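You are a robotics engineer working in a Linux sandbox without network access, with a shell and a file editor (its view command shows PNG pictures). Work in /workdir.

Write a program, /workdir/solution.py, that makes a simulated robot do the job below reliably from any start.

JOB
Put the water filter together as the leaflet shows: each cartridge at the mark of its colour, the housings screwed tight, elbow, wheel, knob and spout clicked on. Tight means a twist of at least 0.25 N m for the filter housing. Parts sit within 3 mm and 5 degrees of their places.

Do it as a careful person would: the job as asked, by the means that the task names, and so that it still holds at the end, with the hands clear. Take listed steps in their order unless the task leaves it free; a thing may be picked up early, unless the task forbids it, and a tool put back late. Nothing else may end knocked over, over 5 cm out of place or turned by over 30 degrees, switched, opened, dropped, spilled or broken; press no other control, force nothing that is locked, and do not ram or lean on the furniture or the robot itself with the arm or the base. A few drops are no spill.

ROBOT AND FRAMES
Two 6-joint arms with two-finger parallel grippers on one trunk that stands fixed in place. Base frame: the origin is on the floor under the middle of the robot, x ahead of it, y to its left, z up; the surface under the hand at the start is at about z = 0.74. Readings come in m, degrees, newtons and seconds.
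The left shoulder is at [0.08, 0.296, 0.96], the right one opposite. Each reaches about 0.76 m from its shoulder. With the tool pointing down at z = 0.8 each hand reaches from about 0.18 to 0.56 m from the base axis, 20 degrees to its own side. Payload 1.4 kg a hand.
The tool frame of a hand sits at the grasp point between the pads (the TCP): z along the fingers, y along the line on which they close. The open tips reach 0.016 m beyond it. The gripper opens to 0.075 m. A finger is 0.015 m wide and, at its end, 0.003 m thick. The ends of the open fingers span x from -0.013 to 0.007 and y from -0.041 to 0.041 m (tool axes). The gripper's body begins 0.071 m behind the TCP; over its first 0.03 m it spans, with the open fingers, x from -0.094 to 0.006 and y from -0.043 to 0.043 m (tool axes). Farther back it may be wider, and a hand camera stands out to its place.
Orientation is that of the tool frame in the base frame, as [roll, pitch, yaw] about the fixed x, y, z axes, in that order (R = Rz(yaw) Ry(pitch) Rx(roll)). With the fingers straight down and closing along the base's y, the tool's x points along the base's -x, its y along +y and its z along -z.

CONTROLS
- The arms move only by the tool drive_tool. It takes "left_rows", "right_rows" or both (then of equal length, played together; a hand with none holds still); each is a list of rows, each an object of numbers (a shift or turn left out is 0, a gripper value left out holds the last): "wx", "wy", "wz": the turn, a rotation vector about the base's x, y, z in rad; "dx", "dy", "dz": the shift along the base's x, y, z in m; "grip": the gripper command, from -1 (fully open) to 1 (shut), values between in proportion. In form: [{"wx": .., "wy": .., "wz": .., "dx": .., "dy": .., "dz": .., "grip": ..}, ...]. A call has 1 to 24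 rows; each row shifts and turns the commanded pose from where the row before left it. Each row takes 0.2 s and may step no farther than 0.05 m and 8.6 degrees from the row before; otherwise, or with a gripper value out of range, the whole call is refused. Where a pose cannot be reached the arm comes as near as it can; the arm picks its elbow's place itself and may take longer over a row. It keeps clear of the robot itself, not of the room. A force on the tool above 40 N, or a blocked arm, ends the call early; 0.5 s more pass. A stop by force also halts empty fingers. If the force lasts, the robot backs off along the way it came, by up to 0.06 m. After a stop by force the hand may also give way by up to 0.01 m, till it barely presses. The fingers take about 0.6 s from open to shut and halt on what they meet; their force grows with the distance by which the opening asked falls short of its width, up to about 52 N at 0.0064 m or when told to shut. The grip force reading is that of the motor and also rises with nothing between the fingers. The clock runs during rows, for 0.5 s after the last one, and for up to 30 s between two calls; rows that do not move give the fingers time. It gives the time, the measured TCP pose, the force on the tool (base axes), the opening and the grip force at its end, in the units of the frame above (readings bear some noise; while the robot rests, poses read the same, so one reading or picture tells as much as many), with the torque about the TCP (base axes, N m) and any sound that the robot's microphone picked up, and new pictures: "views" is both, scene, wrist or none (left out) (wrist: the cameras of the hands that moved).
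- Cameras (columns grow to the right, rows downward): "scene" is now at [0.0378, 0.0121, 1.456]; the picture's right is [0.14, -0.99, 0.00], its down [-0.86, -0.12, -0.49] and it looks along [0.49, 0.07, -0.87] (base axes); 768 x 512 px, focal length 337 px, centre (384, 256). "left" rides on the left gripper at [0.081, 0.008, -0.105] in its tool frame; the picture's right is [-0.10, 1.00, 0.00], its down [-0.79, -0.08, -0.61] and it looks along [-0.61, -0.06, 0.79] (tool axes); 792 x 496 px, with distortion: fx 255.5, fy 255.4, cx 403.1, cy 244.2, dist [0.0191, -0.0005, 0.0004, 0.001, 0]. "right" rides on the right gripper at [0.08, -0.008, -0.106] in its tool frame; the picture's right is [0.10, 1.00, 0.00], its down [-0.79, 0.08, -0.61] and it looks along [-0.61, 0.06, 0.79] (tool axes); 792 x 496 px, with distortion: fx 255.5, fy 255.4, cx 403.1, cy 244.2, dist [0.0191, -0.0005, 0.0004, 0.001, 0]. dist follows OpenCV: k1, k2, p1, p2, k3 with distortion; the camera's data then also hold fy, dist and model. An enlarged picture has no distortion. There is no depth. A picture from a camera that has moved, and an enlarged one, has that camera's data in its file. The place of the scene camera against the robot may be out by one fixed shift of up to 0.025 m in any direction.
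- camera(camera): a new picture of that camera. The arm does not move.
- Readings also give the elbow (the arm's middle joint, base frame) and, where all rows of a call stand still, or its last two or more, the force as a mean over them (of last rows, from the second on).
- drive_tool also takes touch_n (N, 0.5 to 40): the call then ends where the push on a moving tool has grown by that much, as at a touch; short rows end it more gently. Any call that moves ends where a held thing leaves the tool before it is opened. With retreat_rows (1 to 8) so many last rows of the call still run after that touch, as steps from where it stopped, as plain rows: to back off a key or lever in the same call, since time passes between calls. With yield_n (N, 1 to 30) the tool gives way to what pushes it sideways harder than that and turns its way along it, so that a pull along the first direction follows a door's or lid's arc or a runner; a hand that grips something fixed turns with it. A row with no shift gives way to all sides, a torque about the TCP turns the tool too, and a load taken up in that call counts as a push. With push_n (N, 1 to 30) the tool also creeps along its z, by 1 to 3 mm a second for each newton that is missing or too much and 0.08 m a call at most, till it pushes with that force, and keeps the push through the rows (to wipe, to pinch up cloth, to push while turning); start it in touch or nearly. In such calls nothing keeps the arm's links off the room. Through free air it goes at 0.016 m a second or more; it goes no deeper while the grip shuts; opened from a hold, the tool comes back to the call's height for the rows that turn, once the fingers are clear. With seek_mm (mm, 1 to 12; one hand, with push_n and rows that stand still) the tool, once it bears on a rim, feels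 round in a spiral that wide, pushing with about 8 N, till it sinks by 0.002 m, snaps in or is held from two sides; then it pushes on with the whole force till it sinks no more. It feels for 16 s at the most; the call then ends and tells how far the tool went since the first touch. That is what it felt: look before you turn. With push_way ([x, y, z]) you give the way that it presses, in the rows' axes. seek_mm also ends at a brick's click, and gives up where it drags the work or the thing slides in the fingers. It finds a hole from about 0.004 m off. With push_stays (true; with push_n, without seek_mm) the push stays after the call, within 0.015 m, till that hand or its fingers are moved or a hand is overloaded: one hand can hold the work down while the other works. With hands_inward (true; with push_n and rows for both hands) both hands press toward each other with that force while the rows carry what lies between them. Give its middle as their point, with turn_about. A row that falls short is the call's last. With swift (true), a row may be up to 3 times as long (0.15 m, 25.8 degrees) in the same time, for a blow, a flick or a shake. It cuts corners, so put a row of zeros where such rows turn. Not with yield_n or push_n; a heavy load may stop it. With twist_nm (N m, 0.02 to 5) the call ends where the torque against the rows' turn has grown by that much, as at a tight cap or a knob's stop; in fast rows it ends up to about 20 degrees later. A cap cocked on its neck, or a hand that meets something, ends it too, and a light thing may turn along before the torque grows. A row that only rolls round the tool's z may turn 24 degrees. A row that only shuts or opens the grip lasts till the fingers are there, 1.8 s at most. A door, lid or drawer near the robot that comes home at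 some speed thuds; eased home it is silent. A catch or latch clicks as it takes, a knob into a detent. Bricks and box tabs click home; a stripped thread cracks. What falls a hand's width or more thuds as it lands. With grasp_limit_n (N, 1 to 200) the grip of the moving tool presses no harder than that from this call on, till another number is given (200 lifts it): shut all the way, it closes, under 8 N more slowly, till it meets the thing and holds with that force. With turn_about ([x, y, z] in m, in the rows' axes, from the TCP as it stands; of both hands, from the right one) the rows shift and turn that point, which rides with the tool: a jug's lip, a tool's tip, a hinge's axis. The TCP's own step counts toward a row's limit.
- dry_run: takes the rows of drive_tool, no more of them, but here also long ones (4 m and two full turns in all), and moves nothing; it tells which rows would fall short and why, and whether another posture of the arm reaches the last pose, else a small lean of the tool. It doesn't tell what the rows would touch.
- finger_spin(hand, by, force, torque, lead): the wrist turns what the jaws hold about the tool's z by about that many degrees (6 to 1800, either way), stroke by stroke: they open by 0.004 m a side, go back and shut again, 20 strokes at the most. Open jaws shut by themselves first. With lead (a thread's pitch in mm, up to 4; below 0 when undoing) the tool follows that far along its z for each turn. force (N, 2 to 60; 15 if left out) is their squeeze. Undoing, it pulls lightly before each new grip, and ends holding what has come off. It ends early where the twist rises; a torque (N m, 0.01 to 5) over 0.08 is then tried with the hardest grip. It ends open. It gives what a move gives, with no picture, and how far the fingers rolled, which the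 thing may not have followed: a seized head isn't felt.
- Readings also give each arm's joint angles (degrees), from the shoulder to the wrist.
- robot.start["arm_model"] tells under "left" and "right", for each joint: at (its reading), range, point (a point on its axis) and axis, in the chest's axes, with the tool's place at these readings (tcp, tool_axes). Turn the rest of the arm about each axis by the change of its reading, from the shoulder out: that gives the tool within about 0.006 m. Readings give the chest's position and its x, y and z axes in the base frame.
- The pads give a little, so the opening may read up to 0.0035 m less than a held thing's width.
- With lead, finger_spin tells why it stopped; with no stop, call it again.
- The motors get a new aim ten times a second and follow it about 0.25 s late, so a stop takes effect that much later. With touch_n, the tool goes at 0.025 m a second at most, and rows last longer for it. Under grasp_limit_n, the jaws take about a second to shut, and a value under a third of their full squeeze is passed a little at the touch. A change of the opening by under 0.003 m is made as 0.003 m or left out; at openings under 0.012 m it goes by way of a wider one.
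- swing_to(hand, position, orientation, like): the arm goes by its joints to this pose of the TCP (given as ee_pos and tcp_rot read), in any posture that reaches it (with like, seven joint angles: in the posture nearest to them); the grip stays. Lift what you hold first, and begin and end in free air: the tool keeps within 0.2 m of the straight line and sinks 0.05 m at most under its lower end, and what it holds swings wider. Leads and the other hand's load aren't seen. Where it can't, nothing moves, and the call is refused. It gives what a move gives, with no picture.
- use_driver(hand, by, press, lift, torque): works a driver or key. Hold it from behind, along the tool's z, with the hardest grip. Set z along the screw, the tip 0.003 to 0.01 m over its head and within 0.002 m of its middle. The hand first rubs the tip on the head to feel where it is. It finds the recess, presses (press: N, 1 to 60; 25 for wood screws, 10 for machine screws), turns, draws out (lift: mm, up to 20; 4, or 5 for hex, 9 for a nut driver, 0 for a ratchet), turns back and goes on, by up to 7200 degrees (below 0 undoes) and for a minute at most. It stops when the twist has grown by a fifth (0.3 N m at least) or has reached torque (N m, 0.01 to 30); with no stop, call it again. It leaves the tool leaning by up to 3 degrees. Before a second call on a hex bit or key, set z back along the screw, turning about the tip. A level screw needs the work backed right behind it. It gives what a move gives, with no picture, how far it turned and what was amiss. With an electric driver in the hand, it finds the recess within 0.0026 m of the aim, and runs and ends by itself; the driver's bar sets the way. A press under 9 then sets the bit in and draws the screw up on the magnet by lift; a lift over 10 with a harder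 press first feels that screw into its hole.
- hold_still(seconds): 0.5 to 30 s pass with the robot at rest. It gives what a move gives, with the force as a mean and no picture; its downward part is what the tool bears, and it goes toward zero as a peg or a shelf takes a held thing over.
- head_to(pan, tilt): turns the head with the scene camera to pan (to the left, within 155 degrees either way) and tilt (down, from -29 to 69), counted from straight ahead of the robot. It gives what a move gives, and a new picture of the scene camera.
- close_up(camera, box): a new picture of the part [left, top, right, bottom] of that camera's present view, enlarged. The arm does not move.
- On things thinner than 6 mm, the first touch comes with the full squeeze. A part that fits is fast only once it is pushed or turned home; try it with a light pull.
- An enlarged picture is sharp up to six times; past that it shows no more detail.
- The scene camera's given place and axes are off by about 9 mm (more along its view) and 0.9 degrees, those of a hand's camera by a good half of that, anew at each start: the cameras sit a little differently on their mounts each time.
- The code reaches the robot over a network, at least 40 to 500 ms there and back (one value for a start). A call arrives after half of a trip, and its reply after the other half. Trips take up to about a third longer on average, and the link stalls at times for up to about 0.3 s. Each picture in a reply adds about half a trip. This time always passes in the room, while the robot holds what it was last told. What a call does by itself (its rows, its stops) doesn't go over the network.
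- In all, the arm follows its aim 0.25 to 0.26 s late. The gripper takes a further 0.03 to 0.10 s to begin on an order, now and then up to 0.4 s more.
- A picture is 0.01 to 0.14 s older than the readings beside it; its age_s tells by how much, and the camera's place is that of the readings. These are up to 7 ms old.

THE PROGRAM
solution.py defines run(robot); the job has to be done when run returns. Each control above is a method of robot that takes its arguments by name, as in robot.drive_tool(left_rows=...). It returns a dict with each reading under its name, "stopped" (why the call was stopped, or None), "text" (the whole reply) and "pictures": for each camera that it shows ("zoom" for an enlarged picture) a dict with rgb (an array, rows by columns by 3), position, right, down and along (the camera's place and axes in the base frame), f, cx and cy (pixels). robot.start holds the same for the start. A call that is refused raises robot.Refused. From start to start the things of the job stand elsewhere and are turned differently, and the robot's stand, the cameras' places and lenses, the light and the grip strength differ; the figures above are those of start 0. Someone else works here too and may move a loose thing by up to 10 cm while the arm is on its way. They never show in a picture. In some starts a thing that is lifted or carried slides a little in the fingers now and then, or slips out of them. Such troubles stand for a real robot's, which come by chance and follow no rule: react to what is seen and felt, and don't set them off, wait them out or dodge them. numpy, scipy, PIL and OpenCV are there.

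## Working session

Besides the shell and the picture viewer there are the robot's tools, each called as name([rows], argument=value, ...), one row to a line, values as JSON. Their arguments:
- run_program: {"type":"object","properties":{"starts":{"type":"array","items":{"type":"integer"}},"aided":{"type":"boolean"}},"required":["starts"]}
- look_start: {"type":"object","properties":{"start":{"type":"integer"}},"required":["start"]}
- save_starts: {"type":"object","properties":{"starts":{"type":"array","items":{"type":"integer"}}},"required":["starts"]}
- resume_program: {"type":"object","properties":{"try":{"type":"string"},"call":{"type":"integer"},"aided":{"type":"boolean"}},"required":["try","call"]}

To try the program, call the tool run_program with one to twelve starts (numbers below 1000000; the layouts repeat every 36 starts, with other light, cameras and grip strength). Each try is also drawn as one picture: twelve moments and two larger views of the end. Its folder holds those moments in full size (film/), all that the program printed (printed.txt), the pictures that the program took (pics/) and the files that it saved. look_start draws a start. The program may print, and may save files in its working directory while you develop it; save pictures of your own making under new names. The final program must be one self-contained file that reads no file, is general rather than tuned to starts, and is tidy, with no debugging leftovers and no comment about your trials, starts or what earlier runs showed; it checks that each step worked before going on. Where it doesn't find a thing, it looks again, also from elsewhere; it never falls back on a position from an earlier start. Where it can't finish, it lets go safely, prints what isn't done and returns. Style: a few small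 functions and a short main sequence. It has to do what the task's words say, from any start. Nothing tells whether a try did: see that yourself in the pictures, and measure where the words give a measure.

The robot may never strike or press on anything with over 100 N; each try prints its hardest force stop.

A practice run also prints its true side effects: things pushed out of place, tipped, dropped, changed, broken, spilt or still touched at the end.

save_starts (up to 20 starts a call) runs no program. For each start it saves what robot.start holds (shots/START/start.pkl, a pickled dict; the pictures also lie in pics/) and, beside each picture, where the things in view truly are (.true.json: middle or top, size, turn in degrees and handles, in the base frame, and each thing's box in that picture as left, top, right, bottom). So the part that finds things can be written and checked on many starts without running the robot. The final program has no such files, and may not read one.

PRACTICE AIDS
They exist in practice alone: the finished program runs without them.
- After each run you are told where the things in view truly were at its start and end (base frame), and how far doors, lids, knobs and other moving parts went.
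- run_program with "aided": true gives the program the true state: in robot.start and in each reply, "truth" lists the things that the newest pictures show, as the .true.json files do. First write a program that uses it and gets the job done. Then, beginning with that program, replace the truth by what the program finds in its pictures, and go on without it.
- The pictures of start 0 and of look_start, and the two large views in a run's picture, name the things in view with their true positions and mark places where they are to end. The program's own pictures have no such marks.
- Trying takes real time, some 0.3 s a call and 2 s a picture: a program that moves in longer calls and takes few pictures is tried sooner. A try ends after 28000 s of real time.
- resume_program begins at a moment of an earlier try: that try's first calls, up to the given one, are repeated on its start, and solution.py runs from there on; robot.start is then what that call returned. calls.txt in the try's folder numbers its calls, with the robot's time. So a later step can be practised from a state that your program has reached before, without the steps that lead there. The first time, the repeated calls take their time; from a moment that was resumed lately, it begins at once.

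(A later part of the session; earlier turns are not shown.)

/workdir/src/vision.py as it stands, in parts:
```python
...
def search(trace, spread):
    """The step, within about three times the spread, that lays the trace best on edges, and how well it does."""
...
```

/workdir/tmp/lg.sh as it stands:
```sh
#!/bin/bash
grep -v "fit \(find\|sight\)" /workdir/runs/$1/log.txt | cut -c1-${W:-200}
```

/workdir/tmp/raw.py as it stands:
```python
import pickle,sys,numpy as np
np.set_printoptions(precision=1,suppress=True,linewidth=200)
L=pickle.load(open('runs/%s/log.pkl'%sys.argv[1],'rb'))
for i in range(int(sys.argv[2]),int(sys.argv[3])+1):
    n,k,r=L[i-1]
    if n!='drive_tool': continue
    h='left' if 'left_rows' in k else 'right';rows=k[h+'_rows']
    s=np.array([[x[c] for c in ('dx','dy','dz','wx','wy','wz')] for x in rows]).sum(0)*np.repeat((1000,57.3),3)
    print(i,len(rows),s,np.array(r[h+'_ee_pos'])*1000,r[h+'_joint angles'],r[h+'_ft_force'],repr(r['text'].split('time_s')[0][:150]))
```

```bash
cd /workdir && cat src/arm.py; python tmp/raw.py 043_start1076 1316 1324 | cut -c1-420
```

```text
# ---------------------------------------------------------------- the arms and cameras

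ROW_KEYS = ("dx", "dy", "dz", "wx", "wy", "wz")
OPEN = 0.075
STIFFNESS = np.array([80.0, 80, 80, 10, 10, 10])
# What an arm's model may be out by: joint zeros, sag, the foot's pose and the camera's pose.
ARM_DOUBT = np.r_[np.array([1, 1.2, 1.2, 3.5, 3.5, 3.5]) * DEG, np.array([0.15, 0.2, 1, 1.2]) * DEG,
                  [15 * MM] * 3, [0.7 * DEG] * 3, [5 * MM] * 3, [0.5 * DEG] * 3]


class Setback(Exception):
    """A step has gone wrong, and may be tried again."""


class Eye:
    """A camera; its pose is known once the robot has been calibrated."""

    def __init__(self, cell, name):
        self.cell, self.name, self.picture = cell, name, cell.robot.start["pictures"][name]

    def lens(self):
        return Lens(self.picture, self.camera())

    def whole(self):
        return View(self.cell.robot.camera(camera=self.name)["pictures"][self.name], self.camera(), self.screens())

    def zoom(self, points, border, detail=0.3 * MM):
        """An enlarged view of the points and a border round them, with no finer pixels there than `detail`."""
        lens = self.lens()
        outwards = np.r_[lens.T[:3, :2].T, -lens.T[:3, :2].T]
        uv = lens.pixels(np.vstack([points + border * way for way in outwards])).clip(0, lens.size)
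        finest = detail * lens.f[0] / norm(np.mean(points, 0) - lens.eye)
        size = lens.size * np.clip(max(finest, (np.ptp(uv, axis=0) / lens.size).max()), 1 / 6, 1)
        low = ((uv.min(0) + uv.max(0) - size) / 2).clip(0, lens.size - size)
        if size[0] > 0.85 * lens.size[0]:
            return self.whole()
        reply = self.cell.robot.close_up(camera=self.name, box=[int(v) for v in (*low, *(low + size))])
        return View(reply["pictures"]["zoom"], lens.T, self.screens())

    def screens(self):
        return [body for arm in self.cell.arms for body in arm.bodies()]


class Head(Eye):
    def __init__(self, cell):
        super().__init__(cell, "scene")
        self.mount, self.level_known = np.eye(4), False

    def turn(self, pan, tilt):
        self.picture = self.cell.robot.head_to(pan=pan, tilt=tilt)["pictures"]["scene"]

    def camera(self):
        return camera_pose(self.picture) @ self.mount

    def level(self, X):
        """Corrects the camera's pose so that X, as seen by it, stands level on the table; gives X corrected."""
        C = self.camera()
        fix = nudged(np.eye(4), np.r_[0, 0, 0, rotvec(turn_onto(X[:3, 2], UP))], C[:3, 3])
        fix = raised(fix, TABLE - (fix @ X)[2, 3])
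        self.mount, self.level_known = self.mount @ inv(C) @ fix @ C, True
        return fix @ X


class Arm(Eye):
    """An arm with its hand and camera. Joint angles are those read; poses are the true ones."""

    def __init__(self, cell, hand):
        super().__init__(cell, hand)
        self.errors, self.sightings, self.mishaps, self.heard = np.zeros(len(ARM_DOUBT)), [], [], ""
        self.held = self.way = self.grasp = None
        self.note(cell.robot.start)
        self.aim = self.q
        self.mount = inv(pose_of(cell.robot.start, hand)) @ camera_pose(self.picture)

    def note(self, reply):
        self.q = inverse(self.name, pose_of(reply, self.name))
        self.width, self.squeeze = reply[self.name + "_gripper_width"], reply[self.name + "_gripper_force"]
        self.force, self.torque = np.array(reply[self.name + "_ft_force"]), np.array(reply[self.name + "_ft_torque"])

    def sag(self, q, errors):
        weight = torques(self.name, q, -10 * UP, [-0.044, 0, -0.11])
        return errors[:6] + weight * np.r_[0, errors[6:10], 0]

    def foot(self, errors):
        return nudged(np.eye(4), errors[10:16], FOOT[self.name])

    def tool(self, q=None, errors=None):
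        q, errors = self.q if q is None else q, self.errors if errors is None else errors
        return self.foot(errors) @ forward(self.name, q + self.sag(q, errors))[0]

    def camera(self, q=None, errors=None):
        errors = self.errors if errors is None else errors
        return self.tool(q, errors) @ nudged(self.mount, errors[16:], self.mount[:3, 3])

    def joints(self, T):
        true = inverse(self.name, inv(self.foot(self.errors)) @ T)
        return true - self.sag(true - self.sag(true, self.errors), self.errors)

    def within_reach(self, T, point):
        """Pose T, turned about a point of the tool by the few degrees that it may take to reach it."""
        turns = lattice(*[np.radians(range(-6, 7, 2))] * 3)
        poses = T @ pose(p=point) @ pose(Rotation.from_rotvec(turns).as_matrix()) @ pose(p=-point)
        return poses[(norm(turns) + (margin(self.joints(poses)) < -0.01)).argmin()]

    def links(self, q):
        """The elbow, wrist and cross joints."""
        return apply(self.foot(self.errors), forward(self.name, q + self.errors[:6])[1][..., 2:5, :])

    def balls(self, q, opening):
        """Balls that wrap the hand, the wrist and the forearm: places and radii."""
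        hand = apply(self.tool(q), PROBES + np.multiply.outer(opening, np.outer(PROBE_SIDES, [0, 0.5, 0])))
        mix = np.array([(0.8, 0.2, 0), (0.6, 0.4, 0), (0.4, 0.6, 0), (0.2, 0.8, 0),
                        (0, 1, 0), (0, 0.5, 0.5), (0, 0, 1)])
        return np.concatenate([hand, mix @ self.links(q)], -2), np.r_[PROBE_RADII, [0.055] * 7]

    def bodies(self):
        T, (elbow, wrist, cross) = self.tool(), self.links(self.q)
        crank = elbow + 0.06 * (rz(self.q[0]) @ ry(self.q[1] + self.q[2] - math.pi / 2))[:, 2]
        spans = (FOOT[self.name], elbow, 60), (elbow, crank, 56), (crank, wrist, 45), (wrist, cross, 52)
        limbs = [Tube(-35, norm(b - a) / MM + 35, r, at=pose(turn_onto(UP, b - a), a)) for a, b, r in spans]
        return [(jaws_shape(self.width / MM), T), (PALM, T), (Shape(*limbs), np.eye(4))]

    def sight(self, fit, X, camera, floor, fingers=False):
        """Refines the arm's model by a fit of a thing whose pose X is known."""
        whiten = inv(np.linalg.cholesky(fit.covariance + floor @ floor.T))
        self.sightings.append((self.q, X @ inv(fit.X) @ camera, fit.pivot, whiten, fingers))
        q, seen, pivot, whiten, fingers = map(np.array, zip(*self.sightings))

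        def misfit(x):
            errors = x * ARM_DOUBT
            frame = np.where(fingers[:, None, None], inv(self.tool(q, errors)), np.eye(4))
            steps = step_between(seen, frame @ self.camera(q, errors), pivot)
            return np.r_[x, np.einsum("nij,nj->ni", whiten, steps).ravel()]

        self.errors = least_squares(misfit, self.errors / ARM_DOUBT, ftol=1e-4).x * ARM_DOUBT

    def drive(self, path, free=True, grip=None, **guard):
        """Plays joint angles as rows, and gives whether the guard stopped them.

        In free air, the next rows make up for most of what these fell short.
        """
        for first in range(0, len(path), 24):
            T = forward(self.name, np.vstack([self.aim, path[first:first + 24]]))[0]
            rows = [dict(zip(ROW_KEYS, map(float, step))) for step in step_between(T[:-1], T[1:], T[:-1, :3, 3])]
            if grip is not None:
                rows[0]["grip"] = float(1 - 2 * min(grip, OPEN) / OPEN)
            reply = self.cell.robot.drive_tool(**{self.name + "_rows": rows}, **guard)
            for arm in self.cell.arms:
                arm.note(reply)
            self.aim = self.q if reply["stopped"] else path[first:first + 24][-1]
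            self.heard += reply.get("heard") or ""
            if reply["stopped"] and not guard:
                raise Setback(f"the {self.name} arm was stopped: {reply['stopped']}")
            if reply["stopped"]:
                return True
        if free:
            self.aim = self.aim + 0.6 * (self.q - self.aim)
        return False

    def follow(self, path, pace=1.0, **options):
        """Goes smoothly through a dense path of joint angles; pace 1 is the fastest."""
        path = path + np.outer(np.linspace(1, 0, len(path)), self.aim - path[0])
        T = forward(self.name, path)[0]
        step = step_between(T[:-1], T[1:], T[:-1, :3, 3])
        effort = np.max([norm(step[:, :3]) / 0.045, norm(step[:, 3:]) / 0.135,
                         np.abs(np.diff(path, axis=0)).max(1) / 0.18], 0)
        gone = np.r_[0, np.cumsum(effort / pace + 1e-9)]
        t = np.linspace(0, 1, 2 + int(1.35 * gone[-1]))[1:]
        t = gone[-1] * (t + 0.65 * t * (1 - t) * (2 * t - 1))
        return self.drive(np.array([np.interp(t, gone, column) for column in path.T]).T, **options)

    def line(self, A, B, count=12):
        step = step_between(A, B, A[:3, 3])
        return self.joints(np.array([nudged(A, step * t, A[:3, 3]) for t in np.linspace(0, 1, count)]))

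    def glide(self, T, pace=0.25, **options):
        path = self.line(self.tool(), T)
        if margin(path).min() < min(0, margin(path[0])) - 0.03:
            raise Setback(f"the {self.name} arm cannot reach there")
        return self.follow(path, pace, **options)

    def settle(self, T, point, within=0.8 * MM, tries=5, vertical=1.0):
        """Brings a point of the tool to where it is at pose T; the joints' friction leaves a new error each time."""
        for _ in range(tries):
            if norm(apply(self.tool() - T, point) * (1, 1, vertical)) < within:
                break
            self.glide(T)

    def straining(self, T, point, force):
        """The joint angles to aim at so that the soft joints exert a force at a point of the tool, at pose T."""
        q = self.joints(T)
        return q + torques(self.name, q, np.asarray(force)[..., None, :], point) / STIFFNESS

    def press(self, T, point, *forces):
        self.follow(through(self.aim, *self.straining(T, point, forces)), 0.4, free=False)

    def jaws(self, opening):
        self.drive(self.aim[None], False, opening)
1316 1 [-0.  0. -3.  0.  0.  0.] [601.2 215.2 894.1] [41.8, 73.8, 0.0, 42.5, -16.2, 81.0, -2.5] [-6.9, -6.9, 2.4] ''
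1317 1 [-0.  0. -3.  0.  0.  0.] [601.3 215.7 893.8] [41.8, 73.9, 0.0, 42.3, -16.2, 81.0, -2.4] [-8.3, -7.5, 3.0] ''
1318 16 [-17.2 -13.5 -65.2  -7.4   8.3  -0.1] [597.7 212.6 871.3] [41.8, 74.8, 0.0, 43.7, -16.3, 81.2, -2.6] [-0.2, 1.5, 2.0] ''
1319 5 [10.3  9.4 50.   7.4 -8.3  0.1] [596.4 212.6 874. ] [41.9, 73.7, 0.0, 49.1, -24.6, 81.4, -2.3] [2.4, 2.8, -1.0] ''
1320 1 [-0.  0.  0. -0.  0.  0.] [596.  212.7 872.2] [41.9, 73.8, 0.0, 49.4, -25.0, 81.4, -2.3] [1.3, 1.1, -0.3] ''
1321 16 [-27.6 -31.7  54.    1.2  -1.    0.1] [568.1 181.1 924.5] [41.4, 56.4, 0.0, 72.0, -30.6, 80.7, -2.4] [1.6, 0.5, -1.2] ''
1322 24 [  35.8 -583.2   16.5   -9.3   33.5  -57.7] [ 603.9 -405.2  944.5] [-12.5, 32.0, 0.0, 81.7, 19.2, 84.5, -1.3] [-1.6, 0.2, -0.4] ''
1323 22 [-481.7 -179.6   62.4   27.    32.1  -69.1] [ 125.  -584.6 1007.1] [-77.6, 11.3, 0.0, 85.5, 79.9, 89.4, 0.5] [1.0, -1.0, 0.3] ''
1324 23 [ 372.8 -356.2 -105.3   13.3  -18.2  -95.8] [488.4 234.9 898.3] [9.2, 23.8, 0.0, 95.5, 35.2, 90.3, -4.5] [2.9, -1.1, 1.2] ''
```

```bash
cd /workdir && W=190 tmp/lg.sh 043_start1049 | grep -v "  fit" | awk -F'[][ ]' '$2>=1170' | head -170; grep -h '!!' runs/04[013]_start*/log.txt | awk '{print $4}' | sort | uniq -c
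```

```text
[1170 1609s] bring True h-6 l72 [ 0.66 -0.16  0.77]
[1186 1636s] match_turn best 0.0 [(0.74, 27, -0.5, 1.03), (0.63, 19, 0.3, 1.04), (0.74, 38, -1.1, 0.9), (0.66, 29, 0.7, 1.2)] TRUE {}
[1187 1641s] trued TRUE {}
[1188 1642s]    down 36 [ 0.77 -0.03 39.2 ] [ 0.6  1.2 -1.2]
[1189 1643s]    down 33 [-0.57  1.38 36.41] [ 0.2 -0.7  1.9]
[1190 1644s]    down 30 [-0.62 -0.88 32.92] [ 0.9  0.6 -0.5]
[1191 1644s]    down 27 [-0.72 -0.81 27.72] [-1.2 -0.7  0.5]
[1192 1645s]    down 24 [-0.22 -0.41 25.62] [0.2 0.  1.2]
[1193 1646s]    down 21 [ 0.03 -0.16 22.11] [-1.5 -0.1 -0.2]
[1194 1647s]    down 18 [ 1.36 -0.03 20.53] [0.  0.2 1.2]
[1195 1648s]    down 15 [ 1.89 -0.34 19.94] [-1.8 -1.5  1.9]
[1196 1649s]    down 12 [ 2.41 -1.   19.75] [-3.6 -1.7  2.6]
[1197 1652s]    coaxed [-4.36 -0.54  2.39] [ 3.4  1.  -0.2]
[1198 1654s]    relaxed [-2.84 -0.4   3.05] [-1.1 -0.2  0.6]
[1199 1657s]    coaxed [-4.44  0.03 -0.47] [0.6 0.1 3.8]
[1200 1659s]    relaxed [-2.89  0.13  1.77] [-2.3 -1.  -0.2]
[1214 1684s] match_turn best -4.0 [(0.78, 109, -5.1, 0.49), (0.87, 151, -4.7, 0.21), (0.86, 78, -4.1, 1.48), (0.83, 165, -4.2, 0.59)] TRUE {}
[1214 1684s] sight spout True 40.30657201963773 TRUE {}
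[1214 1684s] swivel 40.30657201963773 right h25 l75 [ 80.   0. 119.] -42.306572019637734
[1223 1706s] gripped spout 8.0 err [-0.33  0.03  0.58]
[1236 1732s] match_turn best -2.0 [(0.85, 130, -2.4, 0.22), (0.85, 147, -2.0, 0.61), (0.94, 137, -2.4, 0.23), (0.74, 152, -2.1, 0.28)] TRUE {}
[1236 1732s] sight spout True -4.2338392697737195 TRUE {}
[1236 1732s] press grip right h55 l86 [ 0.  0. 88.]
[1244 1753s] gripped spout 8.0 err [-0.15  0.6   0.77]
[1247 1753s] taken again -5.114234326576836 TRUE {}
[1259 1782s] match_turn best 0.0 [(0.8, 99, 0.6, 0.65), (0.8, 74, -0.5, 0.79), (0.82, 104, -0.6, 0.25), (0.84, 126, -0.0, 0.24)] TRUE {}
[1259 1782s] sight spout True -5.397983123305279 TRUE {}
[1260 1790s] set straight -0.7465760724025708 TRUE {}
[1273 1819s] match_turn best 2.0 [(0.77, 77, 1.3, 0.93), (0.83, 123, -0.6, 0.27), (0.58, 86, 1.0, 0.86), (0.86, 133, 0.2, 0.27)] TRUE {}
[1273 1819s] sight spout True -0.05082179677008381 TRUE {}
[1274 1827s] set straight -0.24938733824104123 TRUE {}
[1275 1828s] press 7.0 off [ 0.68 -1.74 -1.12] tilt [-0.71  0.31 -0.36] F [ 1.2 -0.8  6.4] M [-0.07  0.1   0.04] w 8.0
[1276 1829s] press 8.5 off [ 0.71 -1.48 -1.63] tilt [-0.72  0.34 -0.26] F [-2.2 -1.5  9.1] M [-0.08  0.14 -0.03] w 8.0
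[1277 1830s] press 10.0 off [ 0.61 -2.3  -2.75] tilt [-0.96  0.33 -0.27] F [-0.5 -0.6 10.8] M [-0.01  0.01  0.03] w 8.0
[1278 1831s] press 11.5 off [ 1.17 -3.17 -3.99] tilt [-0.79  0.45 -0.47] F [-3.7 -0.3 12.1] M [-0.09  0.05 -0.08] w 8.0
[1279 1832s] press 13.0 off [ 3.38 -1.34 -3.78] tilt [-0.4   0.24 -0.65] F [-7.2 -1.4 13.6] M [-0.01  0.26 -0.07] w 8.0
[1280 1834s] press 14.5 off [ 3.45  0.68 -3.78] tilt [-0.02 -0.11 -0.72] F [-6.1 -0.7 13.8] M [ 0.05  0.35 -0.02] w 8.0
[1281 1834s] press 16.0 off [ 0.31  5.11 -4.05] tilt [ 1.12 -0.76 -0.87] F [-7.3 -1.1 13.9] M [ 0.14  0.37 -0.01] w 8.0
[1282 1835s]   !! drive_tool None {'heard': 'snap'}
[1282 1835s] press 17.5 off [ 0.35  4.97 -4.64] tilt [ 1.22 -0.84 -0.86] F [-10.2  -4.3  14.9] M [ 0.44  0.28 -0.14] w 8.0
[1284 1838s] relaxed off [-1.81  2.09 -0.76] tilt [ 1.29  0.03 -0.08] F [ 0.9 -1.6  0.5] M [0.23 0.03 0.03] w 8.0
[1298 1867s] match_turn best -6.0 [(0.78, 103, -4.8, 0.32), (0.82, 137, -5.2, 0.38), (0.85, 143, -5.5, 1.19), (0.79, 150, -5.6, 0.27)] TRUE {}
[1298 1867s] sight spout True -5.3370682452484 TRUE {}
[1298 1867s] SETBACK Setback('the spout has clicked on askew') ['persist', 'mount']
[1315 1897s] match_turn best 0.0 [(0.8, 61, 0.4, 0.75), (0.82, 103, 0.9, 0.64), (0.92, 113, -0.4, 0.22), (0.83, 150, -0.0, 0.28)] TRUE {}
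[1315 1897s] sight spout True -5.125825004729631 TRUE {}
[1315 1897s] press grip right h54 l85 [ 0.  0. 88.]
[1323 1919s] gripped spout 8.0 err [0.12 0.1  0.03]
[1324 1920s] loosen 1 off [ 2.44 -0.66  0.29] tilt [-0.3  -0.79 -3.13] F [-6.8 -0.7 -2.5] M [-0.05 -0.11 -0.13] w 8.0
[1325 1921s] loosen 2 off [-1.05 -1.22  0.55] tilt [-0.46 -0.82 -1.34] F [-2.  -1.6 -2.3] M [ 0.08 -0.05 -0.05] w 7.7
[1326 1922s] loosen 3 off [ 4.16 -0.16  1.42] tilt [-0.39 -1.07 -0.63] F [ 0.4  0.9 -5. ] M [ 0.16 -0.12 -0.04] w 7.7
[1327 1924s] loosen 4 off [-1.7  -1.74  0.48] tilt [-0.45 -0.78  1.96] F [ 0.8 -2.8 -2.5] M [ 0.02 -0.05 -0.02] w 7.7
[1328 1925s] loosen 5 off [4.45 0.22 0.71] tilt [-0.31 -1.07  1.77] F [-5.9  0.9 -1.1] M [ 0.12 -0.06 -0.1 ] w 7.7
[1329 1927s] loosen 6 off [-2.32 -1.7   0.93] tilt [-0.36 -0.68  4.87] F [ 4.  -1.6 -2.7] M [-0.08  0.03 -0.02] w 7.7
[1330 1929s] loosen 7 off [4.83 0.94 1.43] tilt [-0.08 -0.95  4.98] F [-1.6  0.7 -4.2] M [-0.16  0.06  0.06] w 7.7
[1331 1931s] loosen 8 off [-2.71 -2.27  0.83] tilt [-0.47 -0.71  8.37] F [ 3.3 -3.4 -2.5] M [ 0.12 -0.12 -0.03] w 7.7
[1332 1932s] loose off [ 0.57 -1.63 -0.17] tilt [-0.63 -1.    8.27] F [-2.6 -0.9  0.4] M [ 0.17 -0.18 -0.1 ] w 7.7
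[1335 1932s] taken again 8.180218231278579 TRUE {}
[1348 1961s] match_turn best -12.0 [(0.75, 103, -12.7, 0.76), (0.9, 69, -12.0, 1.41), (0.86, 122, -13.5, 0.33), (0.85, 130, -12.9, 0.26)] TRUE {}
[1348 1961s] sight spout True -4.665083562120324 TRUE {}
[1349 1969s]   !! drive_tool None {'heard': 'pop'}
[1349 1969s] set straight -0.3595485190264693 TRUE {}
[1362 1997s] match_turn best -4.0 [(0.79, 107, -4.0, 0.48), (0.89, 75, -3.7, 0.83), (0.86, 117, -4.0, 0.25), (0.86, 130, -3.5, 0.28)] TRUE {}
[1362 1997s] sight spout True -4.221125187166457 TRUE {}
[1363 2005s] set straight -0.299153013948213 TRUE {}
[1376 2034s] match_turn best 2.0 [(0.85, 124, -0.3, 0.45), (0.91, 90, 2.2, 1.08), (0.87, 123, 0.1, 0.35), (0.81, 132, 0.7, 0.27)] TRUE {}
[1376 2034s] sight spout True 0.09640683546399376 TRUE {}
[1377 2042s] set straight 0.10526334054439487 TRUE {}
[1378 2043s] press 7.0 off [ 0.43 -0.19 -1.08] tilt [-0.92  0.1  -0.73] F [ 0.8 -1.5  5.3] M [-0.53  0.18  0.01] w 7.7
[1379 2044s] press 8.5 off [ 0.86 -0.   -1.3 ] tilt [-0.6  -0.28 -0.81] F [0.1 0.3 9.4] M [-0.81  0.19 -0.12] w 7.7
[1380 2045s] press 10.0 off [ 0.88 -0.27 -2.62] tilt [-0.72 -0.04 -1.02] F [-3.4  0.3  8.9] M [-0.19 -0.01  0.04] w 7.7
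[1381 2046s] press 11.5 off [ 0.75 -0.59 -3.06] tilt [-1.06 -0.2  -0.82] F [-1.4  0.4 11.1] M [-0.14  0.01 -0.09] w 7.7
[1382 2047s] press 13.0 off [ 1.08 -0.36 -3.06] tilt [-0.83 -0.1  -1.02] F [ 0.4 -0.8 13.9] M [-1.41  0.23  0.17] w 7.7
[1383 2048s] press 14.5 off [ 1.94  0.31 -3.8 ] tilt [-0.89 -0.19 -1.12] F [-5.3  0.  15.8] M [-0.87  0.28 -0.02] w 7.7
[1384 2049s] press 16.0 off [ 1.05  1.66 -3.65] tilt [-0.45 -0.37 -1.1 ] F [-6.3 -1.  14.5] M [-0.25  0.4  -0.09] w 8.0
[1385 2050s] press 17.5 off [-4.14  4.02 -3.95] tilt [ 0.33 -0.91 -0.56] F [-6.2 -3.2 16.2] M [-0.06  0.45 -0.11] w 8.0
[1386 2051s] press 19.0 off [-6.63  5.49 -4.05] tilt [ 0.54 -0.99 -0.25] F [-9.9 -9.5 18. ] M [-1.2   0.79 -0.21] w 8.0
[1387 2052s] press 20.5 off [-7.01  6.34 -4.29] tilt [ 0.81 -1.08 -0.34] F [-8.3 -9.  19. ] M [-0.96  0.72 -0.25] w 8.0
[1388 2053s] press 22.0 off [-7.88  8.39 -4.89] tilt [ 1.23 -1.27 -0.62] F [-11.7 -11.8  25.1] M [-3.34  1.12 -0.41] w 8.0
[1389 2054s] press 23.5 off [-8.34  9.28 -5.57] tilt [ 1.44 -1.42 -0.61] F [ -8.5 -10.9  22.9] M [-1.1   0.72 -0.33] w 8.0
[1390 2055s] press 25.0 off [-8.44  9.62 -6.04] tilt [ 1.69 -1.56 -0.6 ] F [-6.5 -9.5 22.7] M [-1.26  0.71 -0.1 ] w 8.0
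[1391 2056s] press 26.5 off [-9.64  9.56 -6.84] tilt [ 1.31 -1.51 -0.41] F [ -8.5 -12.2  23.3] M [-0.36  0.53 -0.12] w 8.0
[1392 2057s] press 28.0 off [-10.03   9.81  -7.12] tilt [ 1.32 -1.61 -0.61] F [ -8.  -12.2  25.4] M [-0.48  0.59 -0.2 ] w 8.0
[1393 2058s]   !! drive_tool stopped in row 1 (right hand): the arm was blocked (hand on something outside); the commanded pose is now the measured one {}
[1393 2058s] press 29.5 off [-7.11 10.89 -0.22] tilt [ 2.05 -1.38 -0.29] F [-2.2 -0.3  1.2] M [0.19 0.01 0.  ] w 7.7
[1394 2062s]   !! drive_tool stopped in row 14 (right hand): the arm was blocked (hand on something outside); the commanded pose is now the measured one {}
[1394 2062s] press 31.0 off [-8.15 12.23 -0.26] tilt [ 1.96 -1.25 -0.6 ] F [-0.3 -0.7  2.7] M [ 0.07 -0.08  0.02] w 7.7
[1396 2064s] relaxed off [-6.92 12.55 -1.07] tilt [ 1.49 -1.2  -0.72] F [-6.2 -2.4  3.2] M [ 0.   -0.01  0.03] w 7.7
[1398 2069s] SETBACK Setback('the spout does not sit fast') ['persist', 'mount', 'plug']
[1408 2084s] shifted base [4.56 1.15 0.25]
[1411 2084s] shifted spout [ 0.42 -1.99 -2.68]
[1412 2084s] gone ['spout block'] ['spout block'] []
[1427 2110s] match_turn best -2.0 [(0.92, 158, -1.9, 0.19), (0.86, 114, -2.5, 0.92), (0.87, 134, -2.1, 0.25), (0.79, 145, -1.6, 0.25)] TRUE {}
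[1427 2110s] sight spout True -11.84940810510378 TRUE {}
[1427 2110s] press grip right h59 l79 [ 0.  0. 88.]
[1436 2133s] gripped spout 8.0 err [-0.12  0.04 -0.08]
[1439 2133s] taken again -11.740922349402725 TRUE {}
[1451 2161s] match_turn best 0.0 [(0.73, 133, -0.4, 0.57), (0.85, 93, -0.0, 0.84), (0.0, 0, 0.0, 1.5), (0.71, 125, -0.2, 0.26)] TRUE {}
[1451 2161s] sight spout True -11.904196617636966 TRUE {}
[1452 2170s] set straight -0.7126256761646611 TRUE {}
[1465 2199s] match_turn best -2.0 [(0.83, 117, -2.0, 0.44), (0.81, 95, -1.7, 1.43), (0.85, 95, -1.3, 0.29), (0.8, 129, -0.6, 0.29)] TRUE {}
[1465 2199s] sight spout True -1.9508990657024123 TRUE {}
[1466 2207s] set straight -0.619636762407961 TRUE {}
[1467 2209s] press 7.0 off [ 1.47 -1.41 -1.58] tilt [-1.38  0.05 -0.57] F [ 2.  -1.8  7.5] M [-0.12  0.08 -0.05] w 8.0
[1468 2210s] press 8.5 off [ 1.26 -1.83 -2.27] tilt [-1.66  0.19 -0.7 ] F [ 2.5 -1.9  8.8] M [-0.16  0.13 -0.05] w 8.0
[1469 2211s] press 10.0 off [ 1.3  -1.92 -2.69] tilt [-1.25  0.36 -0.68] F [ 2.3 -2.  10.5] M [-0.19  0.11 -0.01] w 8.0
[1470 2211s]   !! drive_tool None {'heard': 'snap'}
[1470 2211s] press 11.5 off [-0.66 -2.08 -4.58] tilt [-0.78 -0.09  0.1 ] F [-7.   0.4 12. ] M [ 0.   -0.37 -0.14] w 8.0
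[1472 2214s] relaxed off [-2.1   0.25 -0.91] tilt [0.47 0.2  1.  ] F [-4.2 -0.1  1.1] M [-0.16 -0.08  0.02] w 8.0
[1487 2245s] match_turn best 0.0 [(0.83, 139, 0.5, 0.24), (0.73, 128, 0.4, 0.8), (0.8, 66, -0.4, 1.03), (0.8, 153, 0.9, 0.26)] TRUE {}
[1487 2245s] sight spout True 0.4481997612381425 TRUE {}
[1488 2245s] cpu 194.238775098
    296 drive_tool
```

```bash
cd /workdir && cat > tmp/t120.py <<'EOF'
import glob,re,numpy as np
rows=[]
for r in sorted(glob.glob('runs/03[6-9]_start*')+glob.glob('runs/04[013]_start*')):
    try: L=open(r+'/log.txt').read().split('\n')
    except: continue
    kind=None; seq=[]; snap=False
    for l in L:
        m=re.search(r'gripped (\w+)',l)
        if m: kind=m.group(1)
        if "'heard': 'snap'" in l: snap=True; continue
        m=re.search(r'\] press ([\d.]+) off \[([^\]]*)\]',l)
        if m:
            off=np.array(m.group(2).split(),float); seq.append((float(m.group(1)),np.hypot(*off[:2]),snap)); snap=False
        elif 'relaxed off' in l and seq:
            rows.append((r[5:],kind,seq)); seq=[]
        elif 'coaxed' in l and snap:
            print('snap in coax',r,kind); snap=False
for k in ('elbow','wheel','knob','spout'):
    ok=[(s[-1][0],max(x[1] for x in s),r) for r,kk,s in rows if kk==k and s[-1][2]]
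    bad=[(s[-1][0],round(max(x[1] for x in s),1),r) for r,kk,s in rows if kk==k and not s[-1][2]]
    print(k,len(ok),'force pct',np.percentile([o[0] for o in ok],[50,90,100]),'off pct',np.percentile([o[1] for o in ok],[50,90,97,100]).round(1))
    print('   big',[(o[0],round(o[1],1),o[2]) for o in ok if o[1]>6])
    print('   bad',bad)
EOF
python tmp/t120.py
```

```text
snap in coax runs/038_start433 spout
snap in coax runs/038_start437 spout
snap in coax runs/043_start1076 spout
elbow 83 force pct [16. 19. 25.] off pct [3.6 4.9 5.8 6.2]
   big [(14.5, np.float64(6.2), '039_start485'), (19.0, np.float64(6.2), '040_start511')]
   bad []
wheel 58 force pct [16. 19. 28.] off pct [2.6 4.4 4.7 5. ]
   big []
   bad [(31.0, np.float64(3.4), '041_start504')]
knob 58 force pct [17.5 19.  20.5] off pct [3.3 4.1 4.7 5.8]
   big []
   bad []
spout 90 force pct [16.  22.  29.5] off pct [ 3.5  9.1 11.3 15.4]
   big [(23.5, np.float64(7.3), '036_start356'), (26.5, np.float64(6.7), '037_start362'), (22.0, np.float64(9.1), '037_start366'), (28.0, np.float64(7.8), '037_start367'), (25.0, np.float64(15.4), '037_start377'), (20.5, np.float64(9.1), '038_start438'), (22.0, np.float64(12.6), '038_start449'), (20.5, np.float64(10.6), '039_start449'), (20.5, np.float64(9.8), '039_start449'), (20.5, np.float64(7.5), '039_start453'), (22.0, np.float64(14.1), '039_start473'), (22.0, np.float64(10.1), '040_start510'), (29.5, np.float64(8.1), '040_start511'), (22.0, np.float64(7.6), '041_start515'), (22.0, np.float64(9.3), '041_start519'), (19.0, np.float64(9.6), '041_start521'), (20.5, np.float64(7.4), '043_start1050'), (26.5, np.float64(6.8), '043_start1051')]
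   bad [(31.0, np.float64(14.7), '043_start1049'), (31.0, np.float64(9.5), '043_start1076'), (31.0, np.float64(3.8), '043_start1076'), (31.0, np.float64(4.1), '043_start1076')]
```

```bash
cd /workdir && python tmp/raw.py 043_start1049 1377 1396 | cut -c1-200; python tmp/raw.py 043_start1049 1274 1284 | cut -c1-200; python tmp/raw.py 043_start1049 1466 1472 | cut -c1-200; cat src/plan.py
```

```text
1377 1 [-0.   0.   0.5 -0.   0.  -0.4] [ 662.9 -154.5  862.4] [-1.3, 70.3, 0.0, 57.1, -14.6, 12.2, -21.9] [-3.9, -0.8, 2.8] ''
1378 4 [-12.8  -2.1 -49.9  -1.    8.6  -2.3] [ 663.7 -155.9  859.6] [-1.3, 70.2, 0.0, 57.4, -14.3, 13.1, -21.6] [0.8, -1.5, 5.3] ''
1379 1 [ -3.4  -0.5 -10.2  -0.2   1.8  -0.5] [ 663.4 -155.8  859.4] [-1.3, 70.0, 0.0, 57.8, -14.3, 13.2, -22.4] [0.1, 0.3, 9.4] ''
1380 1 [ -3.7  -0.5 -10.2  -0.3   1.8  -0.4] [ 663.4 -156.2  858. ] [-1.4, 70.1, 0.0, 58.0, -15.0, 13.3, -21.7] [-3.4, 0.3, 8.9] ''
1381 1 [ -3.9  -0.5 -10.1  -0.3   1.8  -0.4] [ 663.5 -155.8  857.7] [-1.3, 70.3, 0.0, 57.3, -13.5, 13.3, -22.4] [-1.4, 0.4, 11.1] ''
1382 1 [ -4.2  -0.5 -10.   -0.3   1.8  -0.4] [ 663.5 -156.3  857.6] [-1.4, 70.1, 0.0, 57.9, -14.7, 13.3, -21.9] [0.4, -0.8, 13.9] ''
1383 2 [ 7.6 -3.9 -4.9 -1.8 -2.4 -1.5] [ 664.4 -156.8  856.9] [-1.4, 70.4, 0.0, 57.5, -14.2, 13.4, -22.1] [-5.3, 0.0, 15.8] ''
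1384 3 [10.7 -1.8 -1.6 -2.1 -3.9 -1.4] [ 664.8 -155.5  857. ] [-1.3, 70.4, 0.0, 57.7, -15.0, 13.6, -22.0] [-6.3, -1.0, 14.5] ''
1385 2 [ 0.4 12.7 -1.7 -0.7 -1.9  1.1] [ 664.5 -149.4  856.7] [-0.7, 70.5, 0.0, 57.5, -14.9, 13.7, -23.0] [-6.2, -3.2, 16.2] ''
1386 2 [-1.6 24.   2.3 -0.3 -3.   2.6] [ 665.  -146.6  856.6] [-0.4, 70.8, 0.0, 56.9, -14.7, 13.7, -23.1] [-9.9, -9.5, 18.0] ''
1387 2 [ -8.4  -0.  -12.8   0.    3.2  -0.1] [ 665.3 -146.   856.3] [-0.3, 70.8, 0.0, 57.2, -15.3, 13.9, -23.1] [-8.3, -9.0, 19.0] ''
1388 1 [-5.3  7.2 -7.2 -0.2  0.8  0.7] [ 666.4 -144.5  855.6] [-0.1, 70.9, 0.0, 57.3, -16.1, 14.3, -22.9] [-11.7, -11.8, 25.1] ''
1389 2 [ -8.5   1.5 -11.4  -0.    2.8   0.1] [ 666.8 -143.7  854.9] [-0.1, 71.0, 0.0, 57.3, -16.3, 14.4, -23.0] [-8.5, -10.9, 22.9] ''
1390 2 [ -9.6   1.4 -11.4   0.    3.1   0.1] [ 666.7 -143.4  854.4] [0.0, 70.9, 0.0, 57.7, -16.9, 14.5, -23.0] [-6.5, -9.5, 22.7] ''
1391 1 [-7.4  8.2 -7.  -0.   1.1  0.9] [ 666.9 -142.2  853.7] [0.1, 71.2, 0.0, 56.8, -15.6, 14.4, -23.4] [-8.5, -12.2, 23.3] ''
1392 1 [-4.2  2.  -8.  -0.5  0.8 -0. ] [ 667.  -141.6  853.4] [0.2, 71.2, 0.0, 56.9, -15.7, 14.6, -23.4] [-8.0, -12.2, 25.4] ''
1393 1 [-4.4  2.  -8.  -0.5  0.8  0. ] [ 667.8 -144.8  860.2] [-0.2, 70.8, 0.0, 56.8, -16.2, 13.9, -23.0] [-2.2, -0.3, 1.2] ''
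1394 14 [ -68.3   40.3 -167.9   -7.6   20.2   -1.8] [ 669.  -143.6  860.1] [-0.1, 71.0, 0.0, 56.5, -17.1, 14.2, -22.0] [-0.3, -0.7, 2.7] ''
1395 3 [ -7.7  -1.3 -29.2  -0.5   5.4  -1.2] [ 670.  -144.5  858.6] [-0.1, 71.2, 0.0, 56.2, -16.5, 14.6, -22.0] [-3.0, -1.1, 6.0] ''
1396 2 [ 7.8  0.2 24.   0.2 -4.3  0.7] [ 670.3 -144.6  859.4] [-0.1, 71.3, 0.0, 55.8, -16.1, 14.4, -22.0] [-6.2, -2.4, 3.2] ''
1274 1 [ 0.   0.1 -0.1 -0.   0.  -0.6] [ 661.8 -154.9  859.8] [0.4, 61.1, 0.0, 79.9, -39.4, 30.1, -8.9] [0.3, -1.7, 1.5] ''
1275 5 [-21.1  -2.  -57.2  -0.4  10.8  -1.1] [ 661.9 -155.5  857.6] [0.4, 61.2, 0.0, 80.0, -39.3, 30.2, -8.9] [1.2, -0.8, 6.4] ''
1276 2 [ -5.5  -0.4 -11.6  -0.1   2.3  -0.2] [ 662.2 -155.5  857.1] [0.4, 61.4, 0.0, 79.8, -39.4, 30.1, -8.9] [-2.2, -1.5, 9.1] ''
1277 2 [ -5.8  -0.4 -11.4  -0.1   2.3  -0.2] [ 661.7 -155.5  856. ] [0.4, 61.5, 0.0, 79.7, -39.0, 30.0, -9.0] [-0.5, -0.6, 10.8] ''
1278 1 [ -4.4  -1.2 -10.2  -0.3   1.8  -0.4] [ 660.8 -156.5  854.7] [0.3, 61.5, 0.0, 80.2, -39.9, 30.1, -8.7] [-3.7, -0.3, 12.1] ''
1279 2 [ 9.2 -7.5 -1.9 -1.9 -2.5 -1.9] [ 662.5 -158.   854.9] [0.2, 61.6, 0.0, 80.0, -40.0, 30.2, -9.0] [-7.2, -1.4, 13.6] ''
1280 2 [ 7.4 -5.5 -1.7 -1.7 -2.1 -1.5] [ 663.8 -157.2  854.9] [0.3, 61.8, 0.0, 79.7, -40.0, 30.4, -9.4] [-6.1, -0.7, 13.8] ''
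1281 2 [ 5.5 -0.8 -0.7 -1.3 -1.9 -0.8] [ 665.5 -152.5  854.5] [0.9, 62.1, 0.0, 79.8, -41.2, 31.3, -9.8] [-7.3, -1.1, 13.9] ''
1282 1 [ 4.6  0.6 -0.6 -1.2 -1.8 -0.6] [ 665.2 -152.5  853.9] [0.9, 62.2, 0.0, 79.8, -41.4, 31.2, -9.9] [-10.2, -4.3, 14.9] ''
1283 5 [ 1.2 17.9 55.9  5.6 -3.7  6.1] [ 662.8 -151.1  856.1] [0.9, 62.0, 0.0, 80.1, -42.1, 30.5, -8.8] [-1.2, -2.5, 6.3] ''
1284 3 [ 8.1  2.4 31.4  0.9 -5.2  1.1] [ 662.1 -152.5  857.7] [0.7, 61.8, 0.0, 80.4, -42.6, 30.1, -8.6] [0.9, -1.6, 0.5] ''
1466 3 [ 0.1 -0.   0.2  0.1 -0.   1.3] [ 672.  -153.1  863.1] [-0.1, 69.6, 0.0, 49.8, 7.2, 19.9, -33.5] [-3.1, -0.1, 0.3] ''
1467 5 [-15.   -5.4 -54.3  -2.4   8.7  -2.8] [ 672.8 -153.2  860.5] [-0.1, 70.5, 0.0, 47.8, 9.7, 20.2, -34.3] [2.0, -1.8, 7.5] ''
1468 1 [ -4.1  -1.2 -11.2  -0.6   1.9  -0.5] [ 672.8 -153.2  859.8] [-0.1, 70.8, 0.0, 47.3, 10.1, 20.2, -34.1] [2.5, -1.9, 8.8] ''
1469 1 [ -4.4  -1.3 -11.1  -0.6   1.9  -0.5] [ 672.2 -153.7  859.3] [-0.2, 70.5, 0.0, 48.5, 8.7, 20.0, -33.8] [2.3, -2.0, 10.5] ''
1470 1 [ -4.7  -1.3 -11.   -0.6   1.9  -0.5] [ 670.7 -151.4  857.5] [0.1, 70.7, 0.0, 48.3, 9.5, 19.7, -35.3] [-7.0, 0.4, 12.0] ''
1471 5 [19.2  6.6 51.6  2.6 -8.7  2.8] [ 671.1 -150.9  860.1] [0.0, 70.6, 0.0, 48.5, 8.6, 19.1, -35.4] [1.9, -1.3, 4.8] ''
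1472 3 [ 7.3  3.3 29.2  1.7 -5.2  1.9] [ 670.9 -150.4  861.1] [0.0, 70.8, 0.0, 47.9, 8.9, 18.5, -35.6] [-4.2, -0.1, 1.1] ''


# ---------------------------------------------------------------- planning

REGRIP = 3.0
LEEWAY = np.r_[2 * MM + 0.06 * norm(PROBES - (0.003, 0, 0.016)), [0.012] * 7]
TRUNK = Shape(box((-300, 165), (-425, 425), (0, 895)), box((-90, 50), (-70, 70), (895, 1600))), np.eye(4)


def clearance(arm, q, opening, bodies, load=None):
    """For each posture, how far the arm and the points that it carries stay from the bodies and the table."""
    points, radii = arm.balls(q, opening)
    if load is not None:
        points, radii = np.concatenate([points, apply(arm.tool(q), load)], -2), np.r_[radii, np.zeros(len(load))]
    return (np.minimum(gaps(bodies, points), points[..., 2] - TABLE) - radii).min(-1)


def load_of(arm):
    return None if arm.held is None else apply(arm.held.local, arm.held.kind.corners)


def obstacles(arm, *without):
    return arm.cell.bodies(arm.held, *without) + arm.cell.other(arm).bodies() + [TRUNK]


def through(*stops):
    """A dense path through the given joint angles."""
    legs = [np.linspace(a, b, 2 + int(np.abs(b - a).max() / 0.035))[1:] for a, b in zip(stops, stops[1:])]
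    return np.vstack([stops[0], *legs])


def route(arm, goal, bodies):
    """A path of joint angles to the goal that keeps the arm and its load clear of the bodies."""
    room = partial(clearance, arm, opening=arm.width, bodies=bodies, load=load_of(arm))
    ends = np.array([arm.q, goal])
    near = room(ends) - 1.5 * MM

    def lifted(q, height):
        T = arm.tool(q)
        inward = unit((FOOT[arm.name] - T[:3, 3]) * [1, 1, 0])
        return arm.joints(pose(p=height * (UP + 0.5 * inward)) @ T)

    rng = np.random.default_rng(0)
    lifts = [pair for h in (0.03, 0.06, 0.1, 0.16) for pair in ((h, 0), (0, h), (h, h))]
    detours = [[]] + [[lifted(arm.q, a), lifted(goal, b)] for a, b in lifts]
    for _ in range(120):
        a, b = [lifted(q, h) for q, h in zip(ends, rng.uniform(0, 0.15, 2))]
        detours.append([a, (a + b) / 2 + rng.normal(size=6) * 0.3 - [0, 0.3, 0, 0, 0, 0], b])
    for wanted in (0.025, 0.01):
        for vias in detours:
            path = through(arm.q, *vias, goal)
            if margin(path).min() >= min(0, margin(ends).min()) - 0.01:
                tool = arm.tool(path)[:, :3, 3]
                needed = np.min([gap + 0.2 * norm(tool - end) for gap, end in zip(near, tool[[0, -1]])], 0)
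                if (room(path) >= needed.clip(max=wanted)).all():
                    return path
    raise Setback(f"no free way for the {arm.name} arm")


def travel(arm, T, *extra):
    goal = arm.joints(T)
    if np.abs(goal - arm.q).max() > 1.5 * DEG:
        arm.follow(route(arm, goal, obstacles(arm) + list(extra)), 0.8)


def park(arm, *extra):
    """Moves an arm to its side, out of the head camera's view."""
    side = SIDE[arm.name]
    travel(arm, pose(tool_axes(1.4 * side), (0.12, 0.58 * side, 1.0)), *extra)


def lookouts(arm, points, count, rng):
    """Postures, as unlike as can be, from which the hand's camera sees the points from well clear of everything."""
    n, middle = 3000, points.mean(0)
    heading = bearing(middle - FOOT[arm.name]) + rng.uniform(-0.7, 0.7, n)
    R = tool_axes(heading, rng.uniform(0.1, 1.0, n)) @ rz(rng.uniform(-0.5, 0.5, n))
    q = arm.joints(pose(R, middle * [1, 1, 0] + rng.uniform((-0.25, -0.25, 0.88), (0.05, 0.25, 1.02), (n, 3))))
    q = q[margin(q) > 0.2]
    C = arm.camera(q)
    seen = np.array([Lens(arm.picture, T).shows(points, 50).mean() for T in C])
    q = q[(seen > 0.75) & (norm(C[:, :3, 3] - middle) < 0.36)][:250]
    q = q[clearance(arm, q, OPEN, obstacles(arm)) > 0.045]
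    chosen = list(q[np.argsort(norm(q - q.mean(0)))[:1]]) if len(q) else []
    while 0 < len(chosen) < count:
        chosen.append(q[norm(q[:, None] - chosen).min(1).argmax()])
    return chosen


def above(T, far=0.085):
    """A pose on the way to T, from above and behind."""
    return pose(p=far * unit(UP - T[..., :3, 2])) @ T


def stances(arm, thing, X, ways, rise, slack=OPEN, spin=True):
    """For each pose X of a thing and each way to hold it: how awkward that is, and the tool's pose.

    What counts is the room round the hand, the joints' distance from their stops, and the likeness to recent mishaps.
    """
    spins = pose(rz(circle(1 if not (thing.kind.round and spin) else 24 if len(X) > 1 else 72)))
    T = X[:, None, None] @ spins @ np.array([way.T for way in ways])[:, None]
    cost = np.full(T.shape[:3], np.inf)
    at = np.nonzero((T[..., 2, 2] < 0.1) & (np.abs(T[..., 2, 1]) < 0.72) & (margin(inverse(arm.name, T)) > -0.05))
    opening = np.array([min(way.opening, way.width + slack) for way in ways])[at[1]]
    bodies, itself = arm.cell.bodies(thing) + [TRUNK], [(thing.kind.shape, np.eye(4))]
    room, tightness = np.full(len(opening), np.inf), np.zeros(len(opening))
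    moves = np.copy, partial(above, far=0.03), above, partial(raised, height=rise)
    for move, own in zip(moves, (itself, itself, itself, [])):
        left = np.flatnonzero((room > 0.05) & (tightness < 3))
        for some in np.array_split(left, 1 + len(left) // 300):
            q = arm.joints(move(T[tuple(index[some] for index in at)]))
            points, radii = arm.balls(q, opening[some])
            gap = np.min([gaps(bodies, points), gaps(own, apply(inv(X[at[0][some]]), points)) + 3 * MM,
                          points[..., 2] - TABLE], 0)
            room[some] = np.minimum(room[some], margin(q))
            tightness[some] = np.maximum(tightness[some], (LEEWAY / (gap - radii).clip(1e-5)).max(1))
    posture = 3 * T[at][:, 2, 1] ** 2 + 0.3 * np.abs(arm.joints(T[at])[:, 4:]).sum(1)
    repeat = sum(np.exp(4 * ((T[at] * failed)[:, :3, :3].sum((1, 2)) - 3)) for failed in arm.mishaps)
    cost[at] = np.where((room > 0.05) & (tightness < 3), tightness ** 2 + 0.1 / room + posture + repeat, np.inf)
    best = cost.argmin(2)[..., None, None, None]
    return cost.min(2) + [way.cost for way in ways], np.take_along_axis(T, best, 2)[:, :, 0]


def free_places(cell, thing):
    """Poses in which a thing could be put down between the arms, clear of everything."""
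    kind = thing.kind
    spots = lattice(np.arange(0.26, 0.6, 0.02), np.arange(-0.5, 0.5, 0.02), TABLE)
    room = np.minimum(gaps(cell.bodies(thing), spots + UP * 0.005, 0.15), inside(cell.outline, spots))
    chosen = []
    for i in np.argsort(norm(spots - (0.35, 0, TABLE)) * 0.1 - room.clip(max=kind.radius + 0.05)):
        roomy = room[i] > 0.6 * kind.radius + 0.02
        if roomy and len(chosen) < 24 and all(norm(spots[i] - spot) > 0.075 for spot in chosen):
            chosen.append(spots[i])
    X = (pose(p=chosen)[:, None] @ [X for X in kind.layings(12) if X[2, 2] > -0.9]).reshape(-1, 4, 4)
    corners = apply(X, kind.corners)
    return X[np.minimum(gaps(cell.bodies(thing), corners), inside(cell.outline, corners)).min(1) > 0.015]


def swivels(thing, seat):
    """The angles by which a thing can stand turned on its seat and from there be turned back past its neighbours."""
    if thing.kind is not SPOUT:
        return np.zeros(1)
    cell, angles = thing.cell, np.radians(np.outer((1, -1), np.arange(15, 271, 15)))
    room = gaps(cell.bodies(thing, cell.base), apply(cell.base.X @ seat @ pose(rz(angles)), thing.kind.corners)).min(-1)
    return np.r_[0, angles[np.cumprod(room > 0.012, 1) > 0]]


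class Plan:
    """The least awkward way to bring a thing to its seat, putting it down and taking it anew where that helps."""

    def __init__(self, thing, seat, rise):
        self.cell, self.thing, self.rise, angles = thing.cell, thing, rise, swivels(thing, seat)
        self.seats, self.turning = self.cell.base.X @ seat @ pose(rz(angles)), (angles != 0) * REGRIP + np.abs(angles)
        self.places, self.rest = np.zeros((0, 4, 4)), np.zeros(0)

    def widen(self):
        """Adds the places on the table, each with the cost of the rest of the way from there."""
        ways, arms = self.thing.kind.grips, self.cell.arms
        seating = {arm: self.seating(arm, ways)[0].min(0) for arm in arms}
        self.places = free_places(self.cell, self.thing)
        self.handling = {arm: stances(arm, self.thing, self.places, ways, 0.04)[0] for arm in arms}
        self.rest = np.full(len(self.places), np.inf)
        for _ in range(3):
            costs = [(self.handling[arm] + self.onward(arm, seating[arm])).min(1) for arm in arms]
            self.rest = REGRIP + np.min(costs, 0)

    def seating(self, arm, ways):
        cost, T = stances(arm, self.thing, self.seats, ways, self.rise, SLACK)
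        return cost + self.turning[:, None], T

    def onward(self, arm, seating):
        """For each way to hold, the cost of the rest of the way."""
        return np.minimum(seating, (self.handling[arm] + self.rest[:, None]).min(0)) if len(self.places) else seating

    def take(self):
        """The arm, the way to hold and the tool's pose with which to pick the thing up."""
        ways, options = self.thing.kind.grips, []
        for arm in self.cell.arms:
            cost, T = stances(arm, self.thing, self.thing.X[None], ways, 0.05)
            options += zip(cost[0] + self.onward(arm, self.seating(arm, ways)[0].min(0)), [arm] * len(ways), ways, T[0])
        cost, *choice = min(options, key=lambda option: option[0])
        if cost > 2.5 * REGRIP and not len(self.places):
            self.widen()
            return self.take() if len(self.places) else choice
        if cost == np.inf:
            raise Setback(f"the {self.thing.kind.name} is out of reach")
        return choice

    def bring(self, arm, aside=False):
        """Whether the held thing goes to its seat now, and its pose there, on the table or where it came from."""
        way = copy.copy(arm.way)
        for spare in (0, 6, 15):  # Where it sits too deep in the fingers, their tips may touch down first.
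            way.T = inv(self.thing.local) @ shift(0, 0, -spare)
            cost, T = self.seating(arm, [way])
            cost += np.inf if aside else 0
            if cost.min() == np.inf and not len(self.places):
                self.widen()
            if len(self.places):
                more = stances(arm, self.thing, self.places, [way], 0.04)
                cost, T = np.r_[cost, more[0] + self.rest.clip(max=100)[:, None]], np.r_[T, more[1]]
            if cost.min() < np.inf:
                return cost.argmin() < len(self.seats), T[cost.argmin(), 0] @ inv(way.T)
        X = self.thing.origin @ arm.way.T @ self.thing.local
        lowest = apply(np.array([self.thing.origin, X]), self.thing.kind.corners)[..., 2].min(1)
        return False, raised(X, lowest[0] - lowest[1])


def best_hold(thing, ways):
    """The arm and the way to hold that get at a thing on its seat most easily."""
    ways, options = ways + [way.narrowed() for way in ways], []
    for arm in thing.cell.arms:
        cost, T = stances(arm, thing, thing.X[None], ways, 0)
        options += zip(cost[0], [arm] * len(ways), ways, T[0])
    cost, arm, way, T = min(options, key=lambda option: option[0])
    if cost == np.inf:
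        raise Setback(f"no hand gets at the {thing.kind.name}")
    thing.put(T @ inv(way.T), thing.carrier)
    return arm, way


def stroke(thing, ways, angle):
    """The arm and the way to hold that turn a thing on its seat furthest towards the angle, and how far that is."""
    angles, options = np.linspace(0, angle, 2 + int(abs(angle) / (15 * DEG))), []
    for arm in thing.cell.arms:
        cost = np.maximum.accumulate(stances(arm, thing, thing.X @ pose(rz(angles)), ways, 0, spin=False)[0])
        merits = (3 * np.abs(angles) + REGRIP * (angles == angle))[:, None] - cost
        i, j = np.unravel_index(merits[1:].argmax(), merits[1:].shape)
        options.append((merits[i + 1, j], arm, ways[j], angles[i + 1]))
    best, *choice = max(options, key=lambda option: option[0])
    if best == -np.inf:
        raise Setback(f"no hand gets at the {thing.kind.name}")
    return choice
```

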